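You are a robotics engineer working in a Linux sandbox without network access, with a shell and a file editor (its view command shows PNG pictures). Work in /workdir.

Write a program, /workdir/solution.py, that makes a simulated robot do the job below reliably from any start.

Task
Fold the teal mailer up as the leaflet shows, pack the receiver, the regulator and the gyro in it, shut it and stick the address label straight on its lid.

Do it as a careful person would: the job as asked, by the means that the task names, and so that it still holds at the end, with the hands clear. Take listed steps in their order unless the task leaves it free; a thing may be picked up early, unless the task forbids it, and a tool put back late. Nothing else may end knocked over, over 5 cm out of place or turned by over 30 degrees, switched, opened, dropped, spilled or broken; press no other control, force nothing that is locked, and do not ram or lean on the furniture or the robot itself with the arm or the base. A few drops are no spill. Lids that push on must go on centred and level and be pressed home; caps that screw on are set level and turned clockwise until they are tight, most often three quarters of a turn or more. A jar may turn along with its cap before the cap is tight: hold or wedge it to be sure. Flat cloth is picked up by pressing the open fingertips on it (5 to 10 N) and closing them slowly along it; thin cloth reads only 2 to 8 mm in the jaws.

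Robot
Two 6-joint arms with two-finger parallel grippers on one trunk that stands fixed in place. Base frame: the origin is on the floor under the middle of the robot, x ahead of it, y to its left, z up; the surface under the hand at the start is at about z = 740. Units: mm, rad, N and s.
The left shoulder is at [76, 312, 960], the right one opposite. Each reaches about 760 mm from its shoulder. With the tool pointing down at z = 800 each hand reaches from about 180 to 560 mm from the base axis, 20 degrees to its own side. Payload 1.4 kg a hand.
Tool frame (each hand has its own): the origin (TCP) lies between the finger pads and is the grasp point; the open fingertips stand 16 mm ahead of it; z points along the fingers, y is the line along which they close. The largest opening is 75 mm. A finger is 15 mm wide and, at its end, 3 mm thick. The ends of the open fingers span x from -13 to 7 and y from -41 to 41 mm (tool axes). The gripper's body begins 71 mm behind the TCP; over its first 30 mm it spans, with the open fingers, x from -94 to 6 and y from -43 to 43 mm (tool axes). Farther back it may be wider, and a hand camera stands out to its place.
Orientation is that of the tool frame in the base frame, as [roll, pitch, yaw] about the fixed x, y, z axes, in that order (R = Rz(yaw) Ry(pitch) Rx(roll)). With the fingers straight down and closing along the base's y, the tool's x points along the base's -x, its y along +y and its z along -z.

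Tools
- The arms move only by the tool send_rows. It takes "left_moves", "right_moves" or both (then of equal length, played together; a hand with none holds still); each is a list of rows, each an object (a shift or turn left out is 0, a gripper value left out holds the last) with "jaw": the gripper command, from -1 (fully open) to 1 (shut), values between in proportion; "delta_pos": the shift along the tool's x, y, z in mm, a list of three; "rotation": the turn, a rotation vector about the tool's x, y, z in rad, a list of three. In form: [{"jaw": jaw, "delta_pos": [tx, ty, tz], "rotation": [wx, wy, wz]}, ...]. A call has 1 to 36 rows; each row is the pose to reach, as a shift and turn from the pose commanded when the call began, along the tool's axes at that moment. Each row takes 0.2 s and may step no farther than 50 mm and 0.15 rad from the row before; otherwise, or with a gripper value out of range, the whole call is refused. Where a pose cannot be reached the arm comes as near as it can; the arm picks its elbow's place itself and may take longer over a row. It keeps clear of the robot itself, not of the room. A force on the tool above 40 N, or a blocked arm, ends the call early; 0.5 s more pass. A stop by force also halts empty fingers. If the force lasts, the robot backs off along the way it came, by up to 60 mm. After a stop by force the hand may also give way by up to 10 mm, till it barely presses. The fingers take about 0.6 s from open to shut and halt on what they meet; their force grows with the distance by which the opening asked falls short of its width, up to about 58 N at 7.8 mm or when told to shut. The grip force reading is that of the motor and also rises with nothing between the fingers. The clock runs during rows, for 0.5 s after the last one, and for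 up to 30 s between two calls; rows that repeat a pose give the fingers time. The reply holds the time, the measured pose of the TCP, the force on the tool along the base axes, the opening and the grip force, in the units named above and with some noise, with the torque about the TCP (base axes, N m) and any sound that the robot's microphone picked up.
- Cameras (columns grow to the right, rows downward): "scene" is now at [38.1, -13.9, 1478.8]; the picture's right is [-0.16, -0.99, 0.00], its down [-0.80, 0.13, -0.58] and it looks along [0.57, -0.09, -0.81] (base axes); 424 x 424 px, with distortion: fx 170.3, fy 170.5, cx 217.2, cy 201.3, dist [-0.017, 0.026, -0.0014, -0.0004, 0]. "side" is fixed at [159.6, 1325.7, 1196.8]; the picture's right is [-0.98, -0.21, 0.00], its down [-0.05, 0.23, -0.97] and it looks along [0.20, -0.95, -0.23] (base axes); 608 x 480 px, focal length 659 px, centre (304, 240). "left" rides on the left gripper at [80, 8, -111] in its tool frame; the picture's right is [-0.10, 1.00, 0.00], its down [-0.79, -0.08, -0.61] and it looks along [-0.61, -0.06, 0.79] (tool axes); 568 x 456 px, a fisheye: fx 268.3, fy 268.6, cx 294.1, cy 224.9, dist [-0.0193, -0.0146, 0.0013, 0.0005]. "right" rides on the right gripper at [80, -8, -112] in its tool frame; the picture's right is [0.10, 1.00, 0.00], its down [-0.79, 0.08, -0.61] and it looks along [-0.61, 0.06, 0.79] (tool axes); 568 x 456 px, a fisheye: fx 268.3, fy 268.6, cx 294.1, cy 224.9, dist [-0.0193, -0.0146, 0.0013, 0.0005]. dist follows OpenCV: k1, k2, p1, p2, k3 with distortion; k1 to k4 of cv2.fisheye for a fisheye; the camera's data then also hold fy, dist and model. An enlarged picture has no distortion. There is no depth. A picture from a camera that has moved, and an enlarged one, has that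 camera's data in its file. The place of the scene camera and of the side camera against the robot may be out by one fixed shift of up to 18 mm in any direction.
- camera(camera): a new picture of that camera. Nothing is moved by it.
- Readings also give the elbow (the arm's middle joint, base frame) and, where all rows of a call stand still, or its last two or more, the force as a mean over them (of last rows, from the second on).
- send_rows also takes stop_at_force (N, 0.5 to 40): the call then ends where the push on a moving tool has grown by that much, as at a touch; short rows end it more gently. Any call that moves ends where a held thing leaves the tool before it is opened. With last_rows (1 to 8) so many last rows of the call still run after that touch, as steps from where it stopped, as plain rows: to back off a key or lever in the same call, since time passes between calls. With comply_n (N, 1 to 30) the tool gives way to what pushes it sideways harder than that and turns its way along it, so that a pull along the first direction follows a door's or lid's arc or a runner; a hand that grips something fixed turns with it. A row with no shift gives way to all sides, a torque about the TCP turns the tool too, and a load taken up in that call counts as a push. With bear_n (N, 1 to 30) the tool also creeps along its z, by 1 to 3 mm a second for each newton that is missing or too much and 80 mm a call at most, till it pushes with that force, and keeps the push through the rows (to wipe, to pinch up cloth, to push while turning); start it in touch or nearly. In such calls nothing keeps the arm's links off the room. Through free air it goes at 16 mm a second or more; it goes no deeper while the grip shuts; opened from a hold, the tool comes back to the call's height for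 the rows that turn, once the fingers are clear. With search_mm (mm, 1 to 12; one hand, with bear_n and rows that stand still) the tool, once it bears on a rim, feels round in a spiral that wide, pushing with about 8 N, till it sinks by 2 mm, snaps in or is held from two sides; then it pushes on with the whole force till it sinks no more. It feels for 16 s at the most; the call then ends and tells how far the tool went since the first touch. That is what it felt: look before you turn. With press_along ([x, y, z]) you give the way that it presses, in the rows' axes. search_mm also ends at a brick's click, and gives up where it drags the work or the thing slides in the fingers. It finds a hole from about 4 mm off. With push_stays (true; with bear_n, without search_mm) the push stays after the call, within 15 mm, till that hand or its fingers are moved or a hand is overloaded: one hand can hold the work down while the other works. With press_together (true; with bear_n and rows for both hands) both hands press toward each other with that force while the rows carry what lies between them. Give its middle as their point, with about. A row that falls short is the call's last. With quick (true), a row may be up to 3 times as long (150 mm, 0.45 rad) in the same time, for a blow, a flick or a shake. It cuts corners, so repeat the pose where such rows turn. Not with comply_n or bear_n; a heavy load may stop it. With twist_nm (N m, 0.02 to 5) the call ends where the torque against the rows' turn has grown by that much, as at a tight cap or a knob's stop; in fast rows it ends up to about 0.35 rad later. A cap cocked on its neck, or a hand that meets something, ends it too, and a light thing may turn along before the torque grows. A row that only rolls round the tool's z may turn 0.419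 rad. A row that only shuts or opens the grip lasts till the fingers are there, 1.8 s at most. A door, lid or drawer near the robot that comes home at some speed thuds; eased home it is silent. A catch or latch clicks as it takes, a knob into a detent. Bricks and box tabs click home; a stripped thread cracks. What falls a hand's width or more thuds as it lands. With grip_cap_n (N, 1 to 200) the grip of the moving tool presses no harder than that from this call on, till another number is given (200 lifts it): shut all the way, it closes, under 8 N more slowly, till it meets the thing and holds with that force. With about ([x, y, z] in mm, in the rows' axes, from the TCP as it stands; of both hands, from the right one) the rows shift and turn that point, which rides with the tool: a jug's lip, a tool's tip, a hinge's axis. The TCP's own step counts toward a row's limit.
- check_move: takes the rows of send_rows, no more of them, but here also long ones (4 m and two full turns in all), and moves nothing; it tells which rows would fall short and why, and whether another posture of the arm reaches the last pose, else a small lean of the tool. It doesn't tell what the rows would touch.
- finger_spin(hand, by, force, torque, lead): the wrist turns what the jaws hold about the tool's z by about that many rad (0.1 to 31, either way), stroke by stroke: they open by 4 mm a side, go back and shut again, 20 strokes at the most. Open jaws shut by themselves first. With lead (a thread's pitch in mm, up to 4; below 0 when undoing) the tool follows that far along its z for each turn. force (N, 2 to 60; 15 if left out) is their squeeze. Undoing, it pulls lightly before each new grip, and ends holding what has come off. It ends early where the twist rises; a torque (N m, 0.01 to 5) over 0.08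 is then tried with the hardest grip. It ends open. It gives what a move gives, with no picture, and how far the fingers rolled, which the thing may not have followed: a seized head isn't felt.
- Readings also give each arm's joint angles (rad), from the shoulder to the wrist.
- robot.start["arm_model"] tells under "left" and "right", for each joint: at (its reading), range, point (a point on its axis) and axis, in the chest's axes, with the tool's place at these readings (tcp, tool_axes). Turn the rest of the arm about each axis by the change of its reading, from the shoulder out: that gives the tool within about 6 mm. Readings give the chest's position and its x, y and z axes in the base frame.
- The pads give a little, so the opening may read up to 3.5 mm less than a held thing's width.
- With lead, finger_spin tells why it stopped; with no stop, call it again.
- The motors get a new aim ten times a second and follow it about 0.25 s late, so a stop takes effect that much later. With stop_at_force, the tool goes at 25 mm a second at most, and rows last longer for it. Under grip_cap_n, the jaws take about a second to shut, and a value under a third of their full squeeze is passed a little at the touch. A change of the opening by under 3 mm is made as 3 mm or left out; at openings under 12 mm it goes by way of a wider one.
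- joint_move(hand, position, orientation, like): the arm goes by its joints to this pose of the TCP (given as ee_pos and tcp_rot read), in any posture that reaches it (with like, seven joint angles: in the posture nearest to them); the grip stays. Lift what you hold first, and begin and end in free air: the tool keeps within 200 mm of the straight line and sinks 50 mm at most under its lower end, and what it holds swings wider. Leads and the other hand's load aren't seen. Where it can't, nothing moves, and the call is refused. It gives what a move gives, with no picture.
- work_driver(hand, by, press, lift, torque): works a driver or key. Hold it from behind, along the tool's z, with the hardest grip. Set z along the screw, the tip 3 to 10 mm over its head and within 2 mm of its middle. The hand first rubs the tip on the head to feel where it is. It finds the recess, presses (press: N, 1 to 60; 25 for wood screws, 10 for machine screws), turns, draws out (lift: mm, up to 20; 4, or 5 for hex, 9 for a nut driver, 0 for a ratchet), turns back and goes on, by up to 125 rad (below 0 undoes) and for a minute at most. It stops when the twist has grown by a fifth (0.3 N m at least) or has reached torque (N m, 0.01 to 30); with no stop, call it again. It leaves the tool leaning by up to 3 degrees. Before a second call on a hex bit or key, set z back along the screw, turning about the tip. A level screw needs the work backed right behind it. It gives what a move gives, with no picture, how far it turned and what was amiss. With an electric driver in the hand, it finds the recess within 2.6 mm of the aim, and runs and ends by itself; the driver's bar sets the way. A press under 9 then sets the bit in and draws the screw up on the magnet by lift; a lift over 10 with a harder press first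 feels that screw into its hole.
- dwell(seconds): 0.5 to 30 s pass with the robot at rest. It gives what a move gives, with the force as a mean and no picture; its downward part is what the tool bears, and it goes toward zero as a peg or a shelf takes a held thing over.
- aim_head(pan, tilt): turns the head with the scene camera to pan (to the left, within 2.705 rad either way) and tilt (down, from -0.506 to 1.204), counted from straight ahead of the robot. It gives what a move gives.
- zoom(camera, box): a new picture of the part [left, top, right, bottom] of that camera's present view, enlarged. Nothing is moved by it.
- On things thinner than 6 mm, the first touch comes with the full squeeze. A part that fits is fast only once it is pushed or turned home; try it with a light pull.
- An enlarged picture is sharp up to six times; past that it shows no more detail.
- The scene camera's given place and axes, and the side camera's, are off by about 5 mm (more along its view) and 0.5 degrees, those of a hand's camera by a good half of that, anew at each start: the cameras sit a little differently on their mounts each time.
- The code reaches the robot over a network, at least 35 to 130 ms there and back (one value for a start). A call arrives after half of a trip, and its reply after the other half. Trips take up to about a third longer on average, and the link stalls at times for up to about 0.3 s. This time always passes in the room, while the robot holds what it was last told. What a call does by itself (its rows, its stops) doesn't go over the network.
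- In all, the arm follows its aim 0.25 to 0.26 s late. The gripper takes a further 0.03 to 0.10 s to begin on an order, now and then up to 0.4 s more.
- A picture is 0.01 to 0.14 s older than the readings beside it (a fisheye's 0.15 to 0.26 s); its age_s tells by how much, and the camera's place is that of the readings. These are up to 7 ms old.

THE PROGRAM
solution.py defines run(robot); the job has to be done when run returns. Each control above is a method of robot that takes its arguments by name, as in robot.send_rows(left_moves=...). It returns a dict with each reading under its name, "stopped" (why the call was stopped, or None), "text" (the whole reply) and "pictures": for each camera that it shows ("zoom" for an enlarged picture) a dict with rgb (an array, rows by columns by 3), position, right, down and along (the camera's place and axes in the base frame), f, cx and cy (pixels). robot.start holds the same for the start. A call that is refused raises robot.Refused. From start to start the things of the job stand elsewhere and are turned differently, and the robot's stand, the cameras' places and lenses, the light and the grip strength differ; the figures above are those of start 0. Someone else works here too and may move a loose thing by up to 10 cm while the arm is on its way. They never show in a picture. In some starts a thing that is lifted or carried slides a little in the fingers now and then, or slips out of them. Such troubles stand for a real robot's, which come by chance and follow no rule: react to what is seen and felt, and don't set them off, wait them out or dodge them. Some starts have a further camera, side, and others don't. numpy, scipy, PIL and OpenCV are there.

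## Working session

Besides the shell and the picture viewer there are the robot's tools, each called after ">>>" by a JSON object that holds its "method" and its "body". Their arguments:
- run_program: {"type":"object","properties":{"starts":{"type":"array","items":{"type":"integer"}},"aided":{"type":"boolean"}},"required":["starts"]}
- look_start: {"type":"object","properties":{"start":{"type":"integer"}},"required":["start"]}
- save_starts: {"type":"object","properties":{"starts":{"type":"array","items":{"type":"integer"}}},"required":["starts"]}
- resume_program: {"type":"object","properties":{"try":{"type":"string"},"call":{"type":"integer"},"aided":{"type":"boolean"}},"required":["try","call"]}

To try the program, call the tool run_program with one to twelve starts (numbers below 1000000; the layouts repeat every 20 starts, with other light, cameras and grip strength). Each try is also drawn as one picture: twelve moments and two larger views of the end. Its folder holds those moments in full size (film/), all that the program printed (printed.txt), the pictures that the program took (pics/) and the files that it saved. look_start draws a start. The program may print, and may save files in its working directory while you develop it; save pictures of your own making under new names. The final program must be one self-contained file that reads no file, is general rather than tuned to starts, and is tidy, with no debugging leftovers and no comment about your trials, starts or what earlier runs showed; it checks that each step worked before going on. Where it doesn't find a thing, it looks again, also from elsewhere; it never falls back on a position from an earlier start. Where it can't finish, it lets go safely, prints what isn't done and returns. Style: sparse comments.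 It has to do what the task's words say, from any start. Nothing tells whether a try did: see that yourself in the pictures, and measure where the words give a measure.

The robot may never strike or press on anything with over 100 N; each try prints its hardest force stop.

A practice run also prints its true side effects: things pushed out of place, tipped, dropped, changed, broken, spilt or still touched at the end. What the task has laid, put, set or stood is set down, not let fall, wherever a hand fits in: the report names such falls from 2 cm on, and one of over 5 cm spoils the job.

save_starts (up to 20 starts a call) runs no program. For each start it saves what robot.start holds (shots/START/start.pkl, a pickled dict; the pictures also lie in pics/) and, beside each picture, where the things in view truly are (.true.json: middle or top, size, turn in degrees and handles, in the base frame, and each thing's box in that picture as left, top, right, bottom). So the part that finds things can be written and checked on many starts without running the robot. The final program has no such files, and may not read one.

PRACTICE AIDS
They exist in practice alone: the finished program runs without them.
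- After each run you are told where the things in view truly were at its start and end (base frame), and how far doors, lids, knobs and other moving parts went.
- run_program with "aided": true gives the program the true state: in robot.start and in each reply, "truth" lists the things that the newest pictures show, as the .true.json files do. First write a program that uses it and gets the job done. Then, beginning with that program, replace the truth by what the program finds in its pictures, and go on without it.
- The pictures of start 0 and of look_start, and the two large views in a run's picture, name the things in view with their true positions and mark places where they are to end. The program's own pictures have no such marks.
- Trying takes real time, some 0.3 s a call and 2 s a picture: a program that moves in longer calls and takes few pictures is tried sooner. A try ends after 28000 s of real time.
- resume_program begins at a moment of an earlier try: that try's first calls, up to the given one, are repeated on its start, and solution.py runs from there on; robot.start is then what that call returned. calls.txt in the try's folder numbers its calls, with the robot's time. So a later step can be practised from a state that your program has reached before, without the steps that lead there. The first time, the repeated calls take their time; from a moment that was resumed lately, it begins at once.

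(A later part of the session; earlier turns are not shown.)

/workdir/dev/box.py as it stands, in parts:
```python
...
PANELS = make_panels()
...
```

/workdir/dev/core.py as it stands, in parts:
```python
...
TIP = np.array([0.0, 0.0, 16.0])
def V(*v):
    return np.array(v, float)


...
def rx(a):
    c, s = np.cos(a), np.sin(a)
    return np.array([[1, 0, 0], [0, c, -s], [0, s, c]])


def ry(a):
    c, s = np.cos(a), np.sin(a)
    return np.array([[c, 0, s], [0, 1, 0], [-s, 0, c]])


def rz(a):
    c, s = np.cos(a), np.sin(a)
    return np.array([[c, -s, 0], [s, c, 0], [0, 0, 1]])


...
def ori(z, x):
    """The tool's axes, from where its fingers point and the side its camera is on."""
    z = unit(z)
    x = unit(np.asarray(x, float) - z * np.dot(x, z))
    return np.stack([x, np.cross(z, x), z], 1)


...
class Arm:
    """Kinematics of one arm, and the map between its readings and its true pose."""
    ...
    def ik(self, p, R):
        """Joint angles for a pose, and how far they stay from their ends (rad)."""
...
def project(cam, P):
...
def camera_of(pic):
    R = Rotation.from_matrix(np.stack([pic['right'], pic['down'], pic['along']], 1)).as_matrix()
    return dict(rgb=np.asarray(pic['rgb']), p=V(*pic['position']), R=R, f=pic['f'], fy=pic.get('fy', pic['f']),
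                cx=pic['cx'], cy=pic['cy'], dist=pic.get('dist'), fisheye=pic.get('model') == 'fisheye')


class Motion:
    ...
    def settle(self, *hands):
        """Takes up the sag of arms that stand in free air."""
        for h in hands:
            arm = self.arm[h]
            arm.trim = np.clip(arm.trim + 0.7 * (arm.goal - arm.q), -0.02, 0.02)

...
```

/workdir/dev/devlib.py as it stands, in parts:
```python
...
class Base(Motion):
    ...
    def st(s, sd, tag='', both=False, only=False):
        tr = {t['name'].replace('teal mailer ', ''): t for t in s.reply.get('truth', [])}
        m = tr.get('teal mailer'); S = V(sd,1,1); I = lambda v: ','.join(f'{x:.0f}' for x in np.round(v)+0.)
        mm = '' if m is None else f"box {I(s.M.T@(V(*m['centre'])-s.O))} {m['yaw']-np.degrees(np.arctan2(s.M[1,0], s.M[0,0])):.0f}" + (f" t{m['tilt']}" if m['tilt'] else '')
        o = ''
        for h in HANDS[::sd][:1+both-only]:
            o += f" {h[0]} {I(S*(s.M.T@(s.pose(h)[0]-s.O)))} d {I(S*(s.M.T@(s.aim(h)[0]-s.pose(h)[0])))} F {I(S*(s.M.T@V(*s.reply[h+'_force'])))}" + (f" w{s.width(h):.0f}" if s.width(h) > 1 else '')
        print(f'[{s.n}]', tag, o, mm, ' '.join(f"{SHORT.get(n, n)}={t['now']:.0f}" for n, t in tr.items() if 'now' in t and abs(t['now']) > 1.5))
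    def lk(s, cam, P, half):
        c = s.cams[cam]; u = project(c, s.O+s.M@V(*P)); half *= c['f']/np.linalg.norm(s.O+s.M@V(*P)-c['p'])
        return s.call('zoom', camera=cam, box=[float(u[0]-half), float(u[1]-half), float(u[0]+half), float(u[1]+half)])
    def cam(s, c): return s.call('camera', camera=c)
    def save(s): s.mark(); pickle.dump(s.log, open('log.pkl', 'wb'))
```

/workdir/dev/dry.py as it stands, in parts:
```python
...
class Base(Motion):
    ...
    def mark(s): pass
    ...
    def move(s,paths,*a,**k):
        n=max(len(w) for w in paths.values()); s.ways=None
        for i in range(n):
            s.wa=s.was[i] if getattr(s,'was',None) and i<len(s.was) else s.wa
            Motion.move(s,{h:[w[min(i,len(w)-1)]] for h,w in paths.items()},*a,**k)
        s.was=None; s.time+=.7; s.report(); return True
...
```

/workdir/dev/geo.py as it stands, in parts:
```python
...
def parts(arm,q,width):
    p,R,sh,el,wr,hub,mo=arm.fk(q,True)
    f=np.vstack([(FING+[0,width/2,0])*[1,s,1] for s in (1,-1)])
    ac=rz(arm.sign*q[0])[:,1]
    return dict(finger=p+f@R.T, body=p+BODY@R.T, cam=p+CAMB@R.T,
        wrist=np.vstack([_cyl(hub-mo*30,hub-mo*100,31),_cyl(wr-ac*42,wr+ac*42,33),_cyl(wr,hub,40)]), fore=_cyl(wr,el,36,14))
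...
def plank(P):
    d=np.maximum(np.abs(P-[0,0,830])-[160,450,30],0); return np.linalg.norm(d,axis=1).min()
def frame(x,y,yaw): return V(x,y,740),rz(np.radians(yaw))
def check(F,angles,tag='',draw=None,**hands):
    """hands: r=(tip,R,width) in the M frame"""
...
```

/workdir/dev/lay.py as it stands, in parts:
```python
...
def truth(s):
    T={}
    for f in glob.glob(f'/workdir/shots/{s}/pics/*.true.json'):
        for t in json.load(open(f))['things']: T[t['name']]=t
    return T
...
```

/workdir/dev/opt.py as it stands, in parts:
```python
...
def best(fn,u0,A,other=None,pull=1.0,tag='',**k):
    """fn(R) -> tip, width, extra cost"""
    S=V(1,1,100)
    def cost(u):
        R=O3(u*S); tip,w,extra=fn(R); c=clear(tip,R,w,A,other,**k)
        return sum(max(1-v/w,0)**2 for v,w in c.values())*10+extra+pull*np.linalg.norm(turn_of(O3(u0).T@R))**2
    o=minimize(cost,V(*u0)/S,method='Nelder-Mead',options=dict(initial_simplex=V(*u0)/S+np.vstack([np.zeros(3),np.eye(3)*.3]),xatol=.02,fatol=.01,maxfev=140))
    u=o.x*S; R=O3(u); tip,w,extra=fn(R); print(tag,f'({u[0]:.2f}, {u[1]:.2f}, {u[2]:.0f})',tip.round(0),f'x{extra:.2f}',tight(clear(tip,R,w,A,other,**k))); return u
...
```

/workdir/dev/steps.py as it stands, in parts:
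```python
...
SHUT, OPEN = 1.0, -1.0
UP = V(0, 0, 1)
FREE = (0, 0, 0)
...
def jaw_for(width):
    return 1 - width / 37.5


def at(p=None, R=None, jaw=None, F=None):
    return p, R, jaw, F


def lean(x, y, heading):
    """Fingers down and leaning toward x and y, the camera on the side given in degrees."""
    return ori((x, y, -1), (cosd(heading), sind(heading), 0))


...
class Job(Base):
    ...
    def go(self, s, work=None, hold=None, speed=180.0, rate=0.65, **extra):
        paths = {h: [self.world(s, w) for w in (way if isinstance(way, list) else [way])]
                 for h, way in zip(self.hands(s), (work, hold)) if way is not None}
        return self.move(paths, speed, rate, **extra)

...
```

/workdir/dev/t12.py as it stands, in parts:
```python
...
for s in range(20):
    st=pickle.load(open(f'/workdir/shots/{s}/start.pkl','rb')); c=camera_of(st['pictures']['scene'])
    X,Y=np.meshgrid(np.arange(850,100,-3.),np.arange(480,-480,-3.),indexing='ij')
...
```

View /workdir/pics/a.png

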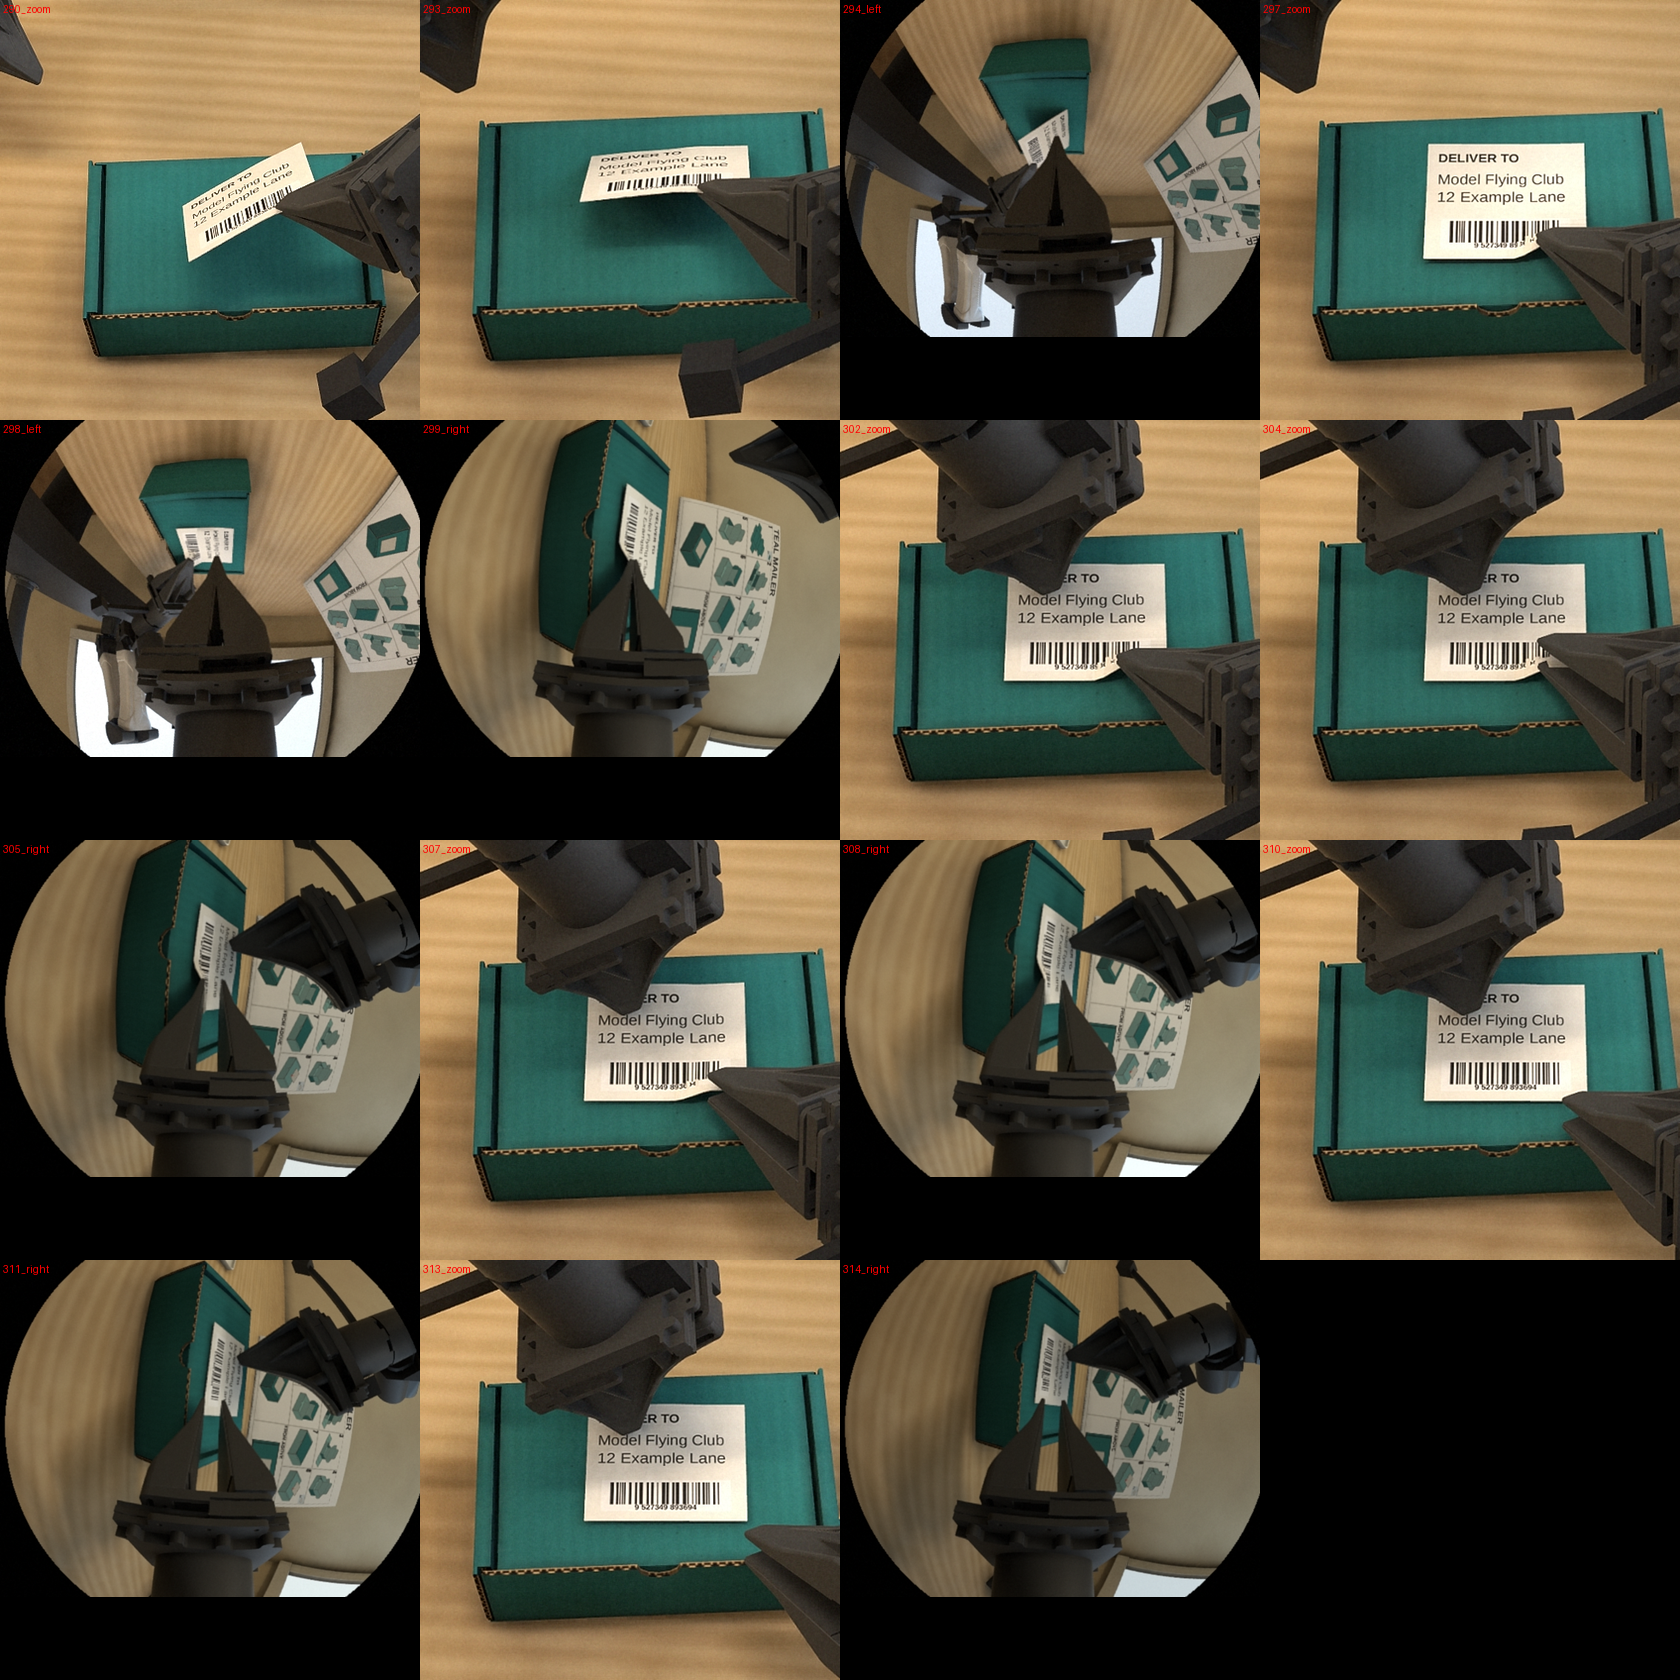

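```bash
cd /workdir/dev; cat > t16.py <<'E'
from lay import truth
from geo import *
a=Arm('left')
for s in range(20):
    T=truth(s); o=''
    for n in ('receiver','regulator','gyro'):
        t=T[n]; c=V(*t['centre']); best=[]
        for flip in (0,180):
            M=rz(np.radians(t['yaw']+flip)); w=[]
            for ln,sd in ((0.6,0),(0.6,.25),(0.6,-.25)):
                R=M@ori((ln,sd,-1),(-1,0,0))
                ms=[]
                for up in (0,45):
                    q,m=a.ik(c+V(0,0,up-4)-R@TIP,R); ms.append(min(np.degrees(m),np.degrees(q[2]-a.LOW[2])-15))
                P=np.vstack(list(parts(a,a.ik(c-R@TIP,R)[0],50).values())); w.append((min(ms),plank(P)))
            best.append(w)
        w=max(best,key=lambda w:min(w[0]))
        o+=f" | {c[0]:.0f},{c[1]:.0f} y{t['yaw']:.0f} m{w[0][0]:.0f}/{max(w[1][0],w[2][0]):.0f} p{w[0][1]:.0f}"
    print(s,o)
A=dict(front=88,back=88,**{k:90 for k in PANELS if k[:3] in('out','top','inn') or 'ear' in k})
for x,lx in ((-48,-.13),(0,0),(48,.13)):
  for ly,y in ((.5,-7),(.6,-1),(.7,5)):
    check(frame(400,20,-90),A,f'{x} {ly}',l=((x,y,6),ori((lx,ly,-1),(0,-1,0)),38))
E
python3 t16.py
```

```text
0  | 533,291 y17 m69/67 p212 | 559,221 y24 m55/66 p243 | 507,362 y26 m65/64 p193
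1  | 443,393 y61 m57/50 p188 | 510,360 y68 m53/55 p261 | 376,426 y70 m43/54 p143
2  | 483,345 y46 m63/53 p197 | 540,296 y53 m54/63 p260 | 426,394 y55 m50/56 p158
3  | 484,353 y71 m50/51 p254 | 556,332 y78 m33/39 p244 | 412,373 y80 m43/40 p197
4  | 343,270 y-10 m20/24 p19 | 335,195 y-3 m24/31 p11 | 351,345 y-1 m23/28 p28
5  | 596,251 y-116 m13/45 p224 | 527,280 y-109 m39/40 p256 | 665,222 y-107 m-69/-18 p196
6  | 565,332 y102 m20/31 p231 | 637,352 y109 m-33/20 p200 | 493,312 y111 m42/43 p258
7  | 308,342 y-145 m15/25 p4 | 262,402 y-138 m8/15 p0 | 353,283 y-136 m31/45 p63
8  | 463,336 y171 m51/57 p139 | 470,411 y178 m57/64 p147 | 455,262 y-180 m48/52 p132
9  | 649,411 y-37 m-18/25 p194 | 607,350 y-30 m36/50 p244 | 691,473 y-28 m-56/-18 p186
10  | 542,322 y-159 m66/69 p223 | 512,390 y-152 m67/64 p200 | 572,253 y-150 m51/63 p256
11  | 554,412 y-102 m36/50 p246 | 480,424 y-95 m45/45 p259 | 628,400 y-93 m-32/21 p204
12  | 618,360 y-156 m37/44 p245 | 584,427 y-149 m46/52 p252 | 652,294 y-147 m10/31 p223
13  | 393,412 y109 m18/20 p173 | 462,440 y116 m27/27 p239 | 323,383 y118 m27/27 p94
14  | 519,252 y-121 m48/50 p257 | 453,287 y-114 m44/46 p210 | 586,217 y-112 m6/37 p216
15  | 355,417 y-84 m34/34 p142 | 281,406 y-77 m27/28 p64 | 430,428 y-75 m23/23 p212
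16  | 254,297 y0 m0/3 p0 | 258,222 y7 m8/18 p0 | 250,372 y9 m3/9 p0
17  | 559,240 y-84 m27/36 p239 | 485,229 y-77 m46/47 p260 | 633,252 y-75 m-20/28 p205
18  | 422,374 y-10 m43/51 p98 | 412,300 y-3 m37/39 p88 | 432,449 y-1 m51/60 p109
19  | 439,394 y28 m47/53 p127 | 477,329 y35 m58/59 p173 | 400,458 y37 m43/48 p99
-48 0.5 | l m66(j5) plank77 finger:base=-1 body:top-=11
-48 0.6 | l m63(j5) plank76 finger:base=0 body:top-=8
-48 0.7 | l m60(j3) plank77 finger:base=0 body:top-=5
0 0.5 | l m70(j3) plank76 finger:base=0 body:front=13
0 0.6 | l m67(j3) plank76 finger:base=1 body:front=12
0 0.7 | l m64(j5) plank77 finger:base=-1 body:front=11
48 0.5 | l m73(j6) plank77 finger:base=-0 body:top+=11
48 0.6 | l m71(j5) plank76 finger:base=0 body:top+=8
48 0.7 | l m67(j5) plank77 finger:base=1 body:top+=5
```

```bash
cd /workdir/dev; cat > t16.py <<'E'
from lay import truth
from geo import *
import itertools
a=Arm('left')
for s in range(20):
    T=truth(s); o=''
    for n in ('receiver','regulator','gyro'):
        t=T[n]; c=V(*t['centre']); res={}
        for flip,f,sd,dv in itertools.product((0,90,180,270),(10,17,24,31,38,45),(-18,-12,-6,0,6,12,18),(0,)):
            R=rz(np.radians(t['yaw']+flip+dv))@rx(np.radians(sd))@ry(-np.radians(f))@ori((0,0,-1),(-1,0,0))
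            cost=(abs(f-31)/7)**1.5+(abs(sd)/6)**1.5
            if cost>res.get(flip%180,(99,))[0]: continue
            q,m=a.ik(c-V(0,0,4)-R@TIP,R); q2,m2=a.ik(c+V(0,0,45)-R@TIP,R)
            if min(m,m2)<np.radians(12): continue
            P=parts(a,q,50); pl=plank(np.vstack(list(P.values())))
            if pl<15: continue
            res[flip%180]=(cost,f,sd,round(np.degrees(min(m,m2))),round(P['cam'][:,2].min()-740))
        if res.get(0,(9,))[0]>0: o+=f" | {n[:3]} {c[0]:.0f},{c[1]:.0f} y{t['yaw']:.0f} "+' '.join(f'{k}:{v[1:]}' for k,v in res.items())
    print(s,o)
E
python3 t16.py
```

```text
0 
1 
2 
3 
4  | reg 335,195 y-3 0:(24, 0, 31, 80) 90:(31, 0, 36, 62)
5  | gyr 665,222 y-107 90:(31, 0, 22, 61) 0:(31, -18, 18, 53)
6  | reg 637,352 y109 0:(31, 12, 28, 57) 90:(31, 0, 43, 62)
7  | rec 308,342 y-145 90:(31, 0, 28, 61) 0:(24, 6, 25, 77) | reg 262,402 y-138 90:(31, 0, 27, 62) 0:(10, 12, 34, 106)
8 
9  | rec 649,411 y-37 0:(38, 0, 21, 43) 90:(38, 0, 29, 43) | gyr 691,473 y-28 0:(45, 12, 28, 19) 90:(45, -12, 24, 19)
10 
11  | gyr 628,400 y-93 0:(31, -12, 29, 56) 90:(31, 0, 45, 61)
12 
13 
14 
15 
16  | rec 254,297 y0 90:(31, -6, 12, 59) | reg 258,222 y7 90:(31, 0, 19, 62) | gyr 250,372 y9 90:(31, 0, 23, 61)
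17  | gyr 633,252 y-75 0:(31, 6, 15, 59) 90:(31, 0, 44, 61)
18 
19 
```

```bash
cd /workdir/dev; sed -i 's/(10,17,24,31,38,45)/(-18,-11,-4,3,10,17,24,31,38,45)/; s/for s in range(20)/for s in (4,7,16)/; s/round(P\[.cam.\]\[:,2\].min()-740))/round(pl))/; s/if pl<15/if pl<10/' t16.py; python3 t16.py
```

```text
4 
7  | rec 308,342 y-145 90:(31, 0, 28, 43) 0:(24, 0, 22, 13) | reg 262,402 y-138 90:(31, 0, 27, 31) 0:(3, 0, 37, 12)
16  | rec 254,297 y0 0:(-4, 0, 36, 17) 90:(31, -6, 12, 52) | reg 258,222 y7 0:(-4, 0, 40, 18) 90:(31, 0, 19, 45) | gyr 250,372 y9 0:(-4, 0, 38, 17) 90:(31, 0, 23, 35)
```

```bash
cd /workdir; cat > dev/e.py <<'E'
def run(robot):
    b = Job(robot)
    b.lk('scene', (0,0,100), 150); b.frame(); b.cam('scene')
    def tr(n):
        t = b.T[n]; print('   ', n, b.M.T@(V(*t['centre'])-b.O), t['yaw']-np.degrees(np.arctan2(b.M[1,0], b.M[0,0])), t['tilt'], t['foot_top_z'])
    b.go(1, at((230,-40,170), lean(-.3,.2,-60)))
    for n, x, f, cap in (('receiver', 0, -4, 8), ('gyro', 48, 31, 15), ('regulator', -48, 31, 15)):
        t = b.T[n]; c = V(*t['centre'][:2], 748); w = t['size'][1]
        R = rz(np.radians(t['yaw'])) @ ry(-np.radians(f)) @ ori((0,0,-1),(-1,0,0))
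        b.move({'left': [(c + UP*90, R, jaw_for(w+26)), (c + UP*30,)]}); b.settle('left'); b.cam('left')
        b.move({'left': [(c + UP*8,), (c,)]}, speed=40)
        b.move({'left': [(None, None, SHUT), (), (), (), ()]}, grip_cap_n=cap); b.st(-1, 'grip'); b.cam('left'); tr(n)
        P = lean(x/370, 0.5 if f < 15 else 0.6, -90); y = -6 if f < 15 else -1
        b.move({'left': [(c + UP*100,)]})
        b.go(1, hold=[at((-190,-30,110), P), at((x,-12,100))]); b.settle('left'); b.cam('left'); tr(n); b.lk('scene', (0,0,60), 130)
        b.go(1, hold=[at((x,y,60)), at((x,y,26))], speed=70)
        b.go(1, hold=[at((x,y,7)), at(F=-3*UP)], speed=18); b.st(1, 'down', True, True); b.cam('left'); tr(n)
        b.go(1, hold=[at(F=FREE), at(jaw=jaw_for(w+7)), at(), at()], grip_cap_n=200)
        b.go(1, hold=[at((x,y,30)), at((x,-12,100))], speed=70); b.cam('left'); tr(n)
        b.go(1, hold=at((-190,-30,110))); b.lk('scene', (0,0,60), 130); b.st(1, 'free', True, True); b.mark()
    b.save()
E
./mk dev/e.py 63 155
```

```text
(no output)
```

>>> {"method": "resume_program", "body": {"try": "063_start18", "call": 155, "aided": true}}

```text
start 18: the program crashed; ended at 378 s after 6 calls; force stops 0; side effects: none; picture: runs/076_start18/film.png
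truly, at the start (base frame, mm): teal mailer middle [311.0, -14.0, 741.0], turned -72.0 degrees; receiver middle [422.0, 374.0, 752.0], turned -10.0 degrees; teal mailer inside top [315.0, -13.0, 743.0], turned -72.0 degrees; regulator middle [412.0, 300.0, 753.0], turned -3.0 degrees; gyro middle [432.0, 449.0, 752.0], turned -1.0 degrees; address label middle [358.0, -368.0, 815.0], turned -70.0 degrees; teal mailer front wall middle [227.0, -40.0, 741.0], turned to 0.0 degrees (shut 90.0, open 0.0); sunscreen middle [265.0, 585.0, 781.0], turned -100.0 degrees; teal mailer right front ear middle [263.0, -150.0, 741.0], turned to -0.0 degrees (shut 90.0, open 0.0); teal mailer right outer wall middle [349.0, -133.0, 741.0], turned to -0.0 degrees (shut 90.0, open 0.0); teal mailer right wall top middle [359.0, -166.0, 741.0], turned to 0.0 degrees (shut 90.0, open 0.0); teal mailer back wall middle [395.0, 13.0, 741.0], turned to -0.0 degrees (shut 90.0, open 0.0); teal mailer left front ear middle [194.0, 69.0, 741.0], turned to -0.0 degrees (shut 90.0, open 0.0); teal mailer right back ear middle [428.0, -97.0, 741.0], turned to 0.0 degrees (shut 90.0, open 0.0); teal mailer left outer wall middle [273.0, 105.0, 741.0], turned to -0.0 degrees (shut 90.0, open 0.0); teal mailer right inner wall middle [370.0, -199.0, 741.0], turned to 0.0 degrees (shut 90.0, open 0.0)
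truly, at the end (base frame, mm): teal mailer middle [399.0, 22.0, 741.0], turned -89.0 degrees; receiver middle [422.0, 374.0, 752.0], turned -10.0 degrees; teal mailer inside top [403.0, 22.0, 743.0], turned -89.0 degrees; regulator middle [412.0, 300.0, 753.0], turned -3.0 degrees; gyro middle [432.0, 449.0, 752.0], turned -1.0 degrees; address label middle [358.0, -368.0, 815.0], turned -70.0 degrees; spares tray middle [422.0, 374.0, 746.0], turned -7.0 degrees; teal mailer right lid wing middle [460.0, -82.0, 860.0], turned to -3.3 degrees (shut 90.0, open 0.0); teal mailer right wall top middle [400.0, -68.0, 805.0], turned to 80.7 degrees (shut 90.0, open 0.0); label feeder middle [403.0, -351.0, 777.0], turned -70.0 degrees; teal mailer right front ear middle [368.0, -68.0, 772.0], turned to 89.5 degrees (shut 90.0, open 0.0); teal mailer right outer wall middle [400.0, -71.0, 773.0], turned to 89.6 degrees (shut 90.0, open 0.0); teal mailer right inner wall middle [400.0, -64.0, 775.0], turned to 98.6 degrees (shut 90.0, open 0.0); teal mailer right back ear middle [432.0, -68.0, 772.0], turned to 89.5 degrees (shut 90.0, open 0.0); teal mailer tuck flap middle [459.0, 23.0, 942.0], turned to -0.1 degrees (shut 90.0, open 0.0); teal mailer left outer wall middle [398.0, 116.0, 773.0], turned to 89.6 degrees (shut 90.0, open 0.0)
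truly, parts that move: teal mailer front wall turns from 90 (shut) to 0 (open) degrees: 0 at the start, 0 to 89.3 on the way, 89.3 at the end; teal mailer right front ear turns from 90 (shut) to 0 (open) degrees: -0 at the start, -0 to 89.5 on the way, 89.5 at the end; teal mailer right outer wall turns from 90 (shut) to 0 (open) degrees: -0 at the start, -0 to 89.6 on the way, 89.6 at the end; teal mailer right wall top turns from 90 (shut) to 0 (open) degrees: 0 at the start, 0 to 80.7 on the way, 80.7 at the end; teal mailer back wall turns from 90 (shut) to 0 (open) degrees: -0 at the start, -0 to 89.4 on the way, 89.4 at the end; teal mailer left front ear turns from 90 (shut) to 0 (open) degrees: -0 at the start, -0 to -0 on the way, -0 at the end; teal mailer right back ear turns from 90 (shut) to 0 (open) degrees: 0 at the start, 0 to 89.5 on the way, 89.5 at the end; teal mailer left outer wall turns from 90 (shut) to 0 (open) degrees: -0 at the start, -0 to 89.6 on the way, 89.6 at the end
Traceback (most recent call last):
  File "solution.py", line 805, in run
    b.move({'left': [(None, None, SHUT), (), (), (), ()]}, grip_cap_n=cap); b.st(-1, 'grip'); b.cam('left'); tr(n)
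    ~~~~~~^^^^^^^^^^^^^^^^^^^^^^^^^^^^^^^^^^^^^^^^^^^^^^^^^^^^^^^^^^^^^^^^
  File "solution.py", line 213, in move
    p, R, jaw, F = (*way[min(k, len(way) - 1)], None, None, None)[:4]
    ^^^^^^^^^^^^
ValueError: not enough values to unpack (expected 4, got 3)
```

```bash
cd /workdir; ./mont 76 6 280 all
```

```text
(1120, 280) 4
```

View /workdir/pics/a.png

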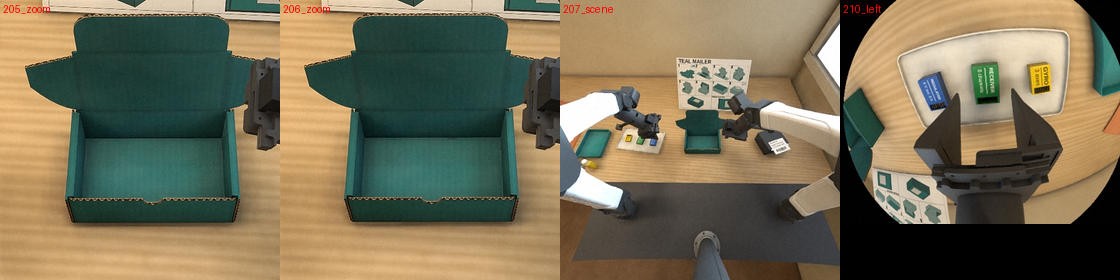

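```bash
cd /workdir; sed -i 's/(None, None, SHUT), (), (), (), ()/at(jaw=SHUT), at(), at(), at(), at()/' dev/e.py; ./mk dev/e.py 63 155
```

```text
(no output)
```

>>> {"method": "resume_program", "body": {"try": "063_start18", "call": 155, "aided": true}}

```text
start 18: the program ran to its end; ended at 436 s after 54 calls; force stops 0; side effects: none; picture: runs/077_start18/film.png
truly, at the start (base frame, mm): teal mailer middle [311.0, -14.0, 741.0], turned -72.0 degrees; receiver middle [422.0, 374.0, 752.0], turned -10.0 degrees; teal mailer inside top [315.0, -13.0, 743.0], turned -72.0 degrees; regulator middle [412.0, 300.0, 753.0], turned -3.0 degrees; gyro middle [432.0, 449.0, 752.0], turned -1.0 degrees; address label middle [358.0, -368.0, 815.0], turned -70.0 degrees; teal mailer front wall middle [227.0, -40.0, 741.0], turned to 0.0 degrees (shut 90.0, open 0.0); sunscreen middle [265.0, 585.0, 781.0], turned -100.0 degrees; teal mailer right front ear middle [263.0, -150.0, 741.0], turned to -0.0 degrees (shut 90.0, open 0.0); teal mailer right outer wall middle [349.0, -133.0, 741.0], turned to -0.0 degrees (shut 90.0, open 0.0); teal mailer right wall top middle [359.0, -166.0, 741.0], turned to 0.0 degrees (shut 90.0, open 0.0); teal mailer back wall middle [395.0, 13.0, 741.0], turned to -0.0 degrees (shut 90.0, open 0.0); teal mailer left front ear middle [194.0, 69.0, 741.0], turned to -0.0 degrees (shut 90.0, open 0.0); teal mailer right back ear middle [428.0, -97.0, 741.0], turned to 0.0 degrees (shut 90.0, open 0.0); teal mailer left outer wall middle [273.0, 105.0, 741.0], turned to -0.0 degrees (shut 90.0, open 0.0); teal mailer right inner wall middle [370.0, -199.0, 741.0], turned to 0.0 degrees (shut 90.0, open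 0.0)
truly, at the end (base frame, mm): teal mailer middle [399.0, 22.0, 741.0], turned -89.0 degrees; receiver middle [395.0, 21.0, 751.0], turned 1.0 degrees; teal mailer inside top [403.0, 22.0, 743.0], turned -89.0 degrees; regulator middle [398.0, 69.0, 752.0], turned 2.0 degrees; gyro middle [402.0, -25.0, 751.0], turned 1.0 degrees; address label middle [358.0, -368.0, 815.0], turned -70.0 degrees; teal mailer left wall top middle [398.0, 112.0, 804.0], turned to 92.9 degrees (shut 90.0, open 0.0); teal mailer left lid wing middle [456.0, 128.0, 860.0], turned to -0.4 degrees (shut 90.0, open 0.0); teal mailer left front ear middle [366.0, 112.0, 772.0], turned to 89.5 degrees (shut 90.0, open 0.0); teal mailer left outer wall middle [398.0, 116.0, 773.0], turned to 89.6 degrees (shut 90.0, open 0.0); teal mailer left inner wall middle [398.0, 108.0, 773.0], turned to 86.4 degrees (shut 90.0, open 0.0); teal mailer right lid wing middle [460.0, -82.0, 860.0], turned to -3.3 degrees (shut 90.0, open 0.0); teal mailer right wall top middle [400.0, -68.0, 805.0], turned to 80.7 degrees (shut 90.0, open 0.0); label feeder middle [403.0, -351.0, 777.0], turned -70.0 degrees; teal mailer front wall middle [342.0, 21.0, 773.0], turned to 89.4 degrees (shut 90.0, open 0.0); teal mailer lid middle [457.0, 23.0, 859.0], turned to -0.3 degrees (shut 90.0, open 0.0)
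truly, parts that move: teal mailer front wall turns from 90 (shut) to 0 (open) degrees: 0 at the start, 0 to 89.4 on the way, 89.4 at the end; teal mailer right front ear turns from 90 (shut) to 0 (open) degrees: -0 at the start, -0 to 89.5 on the way, 89.5 at the end; teal mailer right outer wall turns from 90 (shut) to 0 (open) degrees: -0 at the start, -0 to 89.6 on the way, 89.6 at the end; teal mailer right wall top turns from 90 (shut) to 0 (open) degrees: 0 at the start, 0 to 80.7 on the way, 80.7 at the end; teal mailer back wall turns from 90 (shut) to 0 (open) degrees: -0 at the start, -0 to 89.4 on the way, 89.4 at the end; teal mailer left front ear turns from 90 (shut) to 0 (open) degrees: -0 at the start, -0 to 89.5 on the way, 89.5 at the end; teal mailer right back ear turns from 90 (shut) to 0 (open) degrees: 0 at the start, 0 to 89.5 on the way, 89.5 at the end; teal mailer left outer wall turns from 90 (shut) to 0 (open) degrees: -0 at the start, -0 to 89.6 on the way, 89.6 at the end
[162] grip  l 352,27,5 d 0,2,3 F 0,-1,0 w34 box 0,0,1 0 Rw=-3 Rt=81 Ro=90 Ri=99 Rbe=90 Lo=90
    receiver [-350.6   28.1   12. ] 79.0 0 [744.0, 760.0]
    receiver [  0.7 -17.  106. ] 90.0 30 [825.0, 867.0]
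[169] down  r 230,-40,168 d 0,0,2 F -1,0,-1 box 0,0,1 0 F=89 B=89 Ri=99 Li=86 Rfe=90 Ro=90 Lfe=90 Lo=90 Rt=81 Rbe=90
    receiver [ 0.9 -6.  19. ] 90.0 17 [743.0, 774.0]
    receiver [ 0.9 -4.  11. ] 90.0 0 [743.0, 759.0]
[175] free  r 231,-39,169 d -1,-1,1 F 0,-2,-1 box 0,0,1 0 Lt=93 Lfe=90 Lo=90 Li=86 Rw=-3 Rt=81 Rfe=90 Ro=90
MARK 175
[179] grip  l 425,39,6 d 1,2,2 F 0,-1,1 w30 box 0,0,1 0 Rw=-3 Rt=81 Rfe=90 Ro=90 Ri=99 Rbe=90
    gyro [-424.4   40.4   12. ] 89.0 0 [744.0, 760.0]
    gyro [ 47.8 -11.8 104. ] 90.0 7 [834.0, 854.0]
[186] down  r 231,-39,169 d -1,-1,1 F -1,0,1 box 0,0,1 0 Ri=99 Ro=90 Rfe=90 Rbe=90 Rt=81 F=89 B=89 Li=86 Rw=-3
    gyro [47.   1.2 13. ] 90.0 6 [743.0, 762.0]
    gyro [47.   2.2 11. ] 90.0 0 [743.0, 759.0]
[192] free  r 231,-39,169 d -1,-1,1 F 0,-1,0 box 0,0,1 0 Lt=93 Lfe=90 Lo=90 Li=86 Rw=-3 Rt=81 Rfe=90 Ro=90
MARK 192
[196] grip  l 278,17,6 d 0,1,2 F 0,0,0 w31 box 0,0,1 0 Rw=-3 Lo=90 Li=86 Lt=93 Rt=81 Rfe=90 Ro=90
    regulator [-276.7   17.8   13. ] 86.0 0 [744.0, 762.0]
    regulator [-46.2 -10.2 104. ] 90.0 8 [833.0, 855.0]
[203] down  r 231,-39,169 d -1,-1,1 F 0,0,0 box 0,0,1 0 Li=86 Lo=90 Lt=93 F=89 B=89 Ri=99 Rfe=90 Ro=90
    regulator [-47.   -0.2  14. ] 91.0 8 [743.0, 765.0]
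    regulator [-47.   -0.2  12. ] 91.0 0 [743.0, 761.0]
[209] free  r 231,-39,169 d -1,-1,1 F 0,-1,0 box 0,0,1 0 Lt=93 Lo=90 Li=86 Rw=-3 Rt=81 F=89 Rfe=90
MARK 209
MARK 209
```

```bash
cd /workdir; ./mont 77 7 260 208-260
```

```text
(1820, 780) 20
```

View /workdir/pics/a.png

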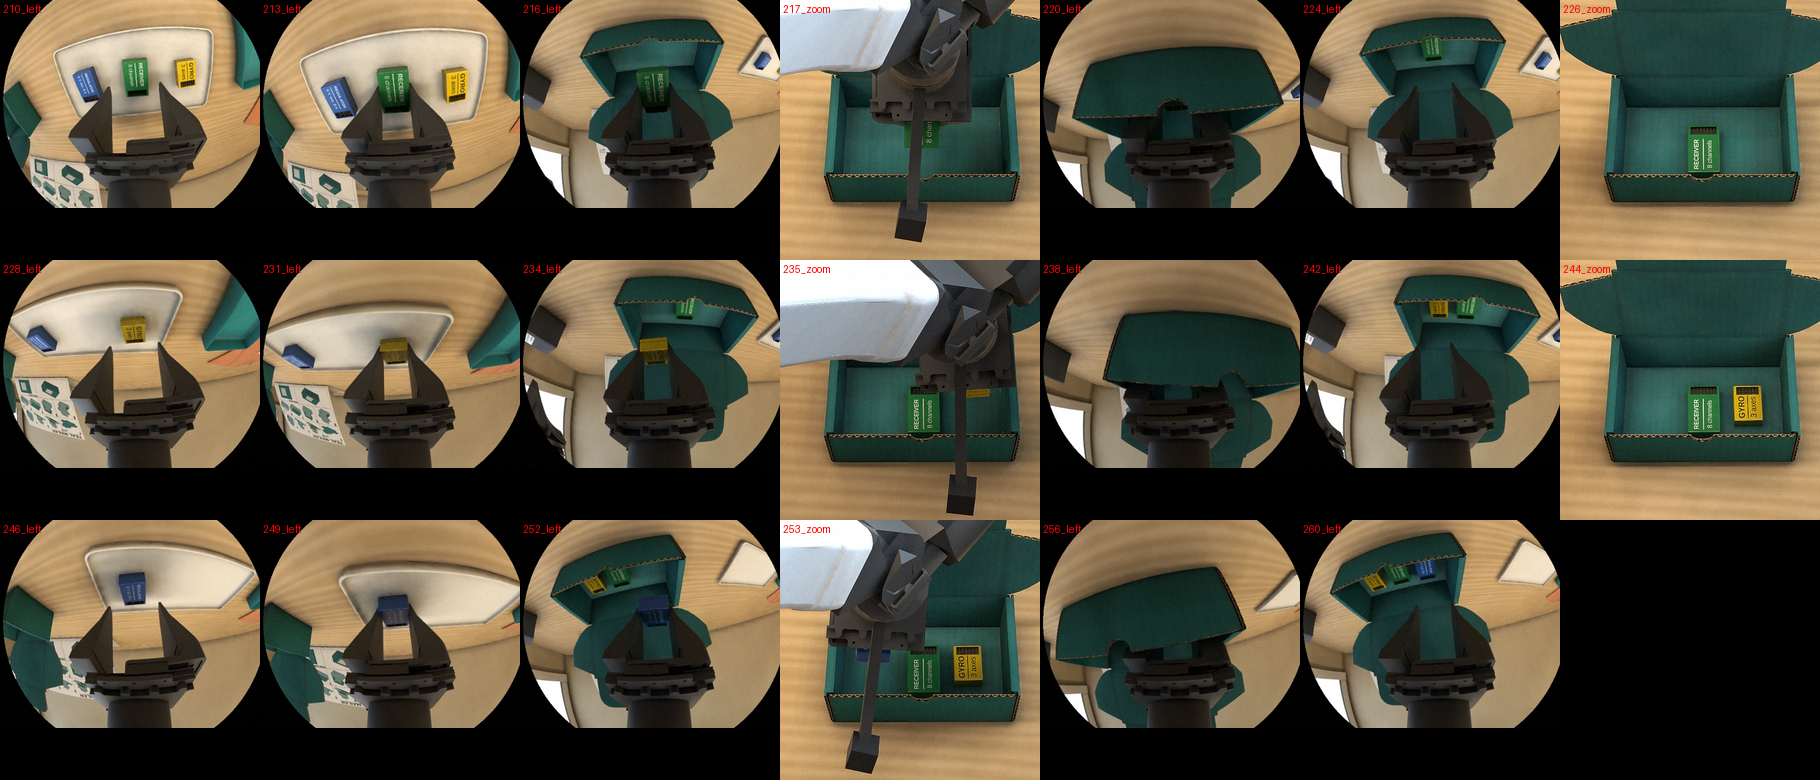

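```bash
cd /workdir/dev; cat > t17.py <<'E'
from lay import *
import pickle
ims=[]
for s,cams in ((18,('scene','left','side')),(7,('scene','left','right','side'))):
    st=pickle.load(open(f'/workdir/shots/{s}/start.pkl','rb'))
    print(s,list(st['pictures']))
# ortho views of the table plane from the scene camera
for s in range(20):
    st=pickle.load(open(f'/workdir/shots/{s}/start.pkl','rb')); c=camera_of(st['pictures']['scene'])
    X,Y=np.meshgrid(np.arange(1100,100,-3.6),np.arange(700,-900,-3.6),indexing='ij'); u=project(c,np.stack([X,Y,0*X+740],-1)).astype(np.float32)-.5
    im=cv2.remap(c['rgb'],u[...,0],u[...,1],cv2.INTER_LINEAR)[...,::-1].copy()
    for x in (400,600,800): cv2.line(im,(0,int((1100-x)/3.6)),(999,int((1100-x)/3.6)),(0,0,255),1)
    for y in (0,-600): cv2.line(im,(int((700-y)/3.6),0),(int((700-y)/3.6),999),(0,0,255),1)
    cv2.putText(im,str(s),(3,14),0,.5,(255,255,255)); ims.append(im)
cv2.imwrite('/workdir/pics/a.png',np.vstack([np.hstack(ims[i:i+4]) for i in range(0,20,4)]))
E
python3 t17.py
```

```text
18 ['scene', 'right', 'left', 'side']
7 ['scene', 'right', 'left', 'side']
```

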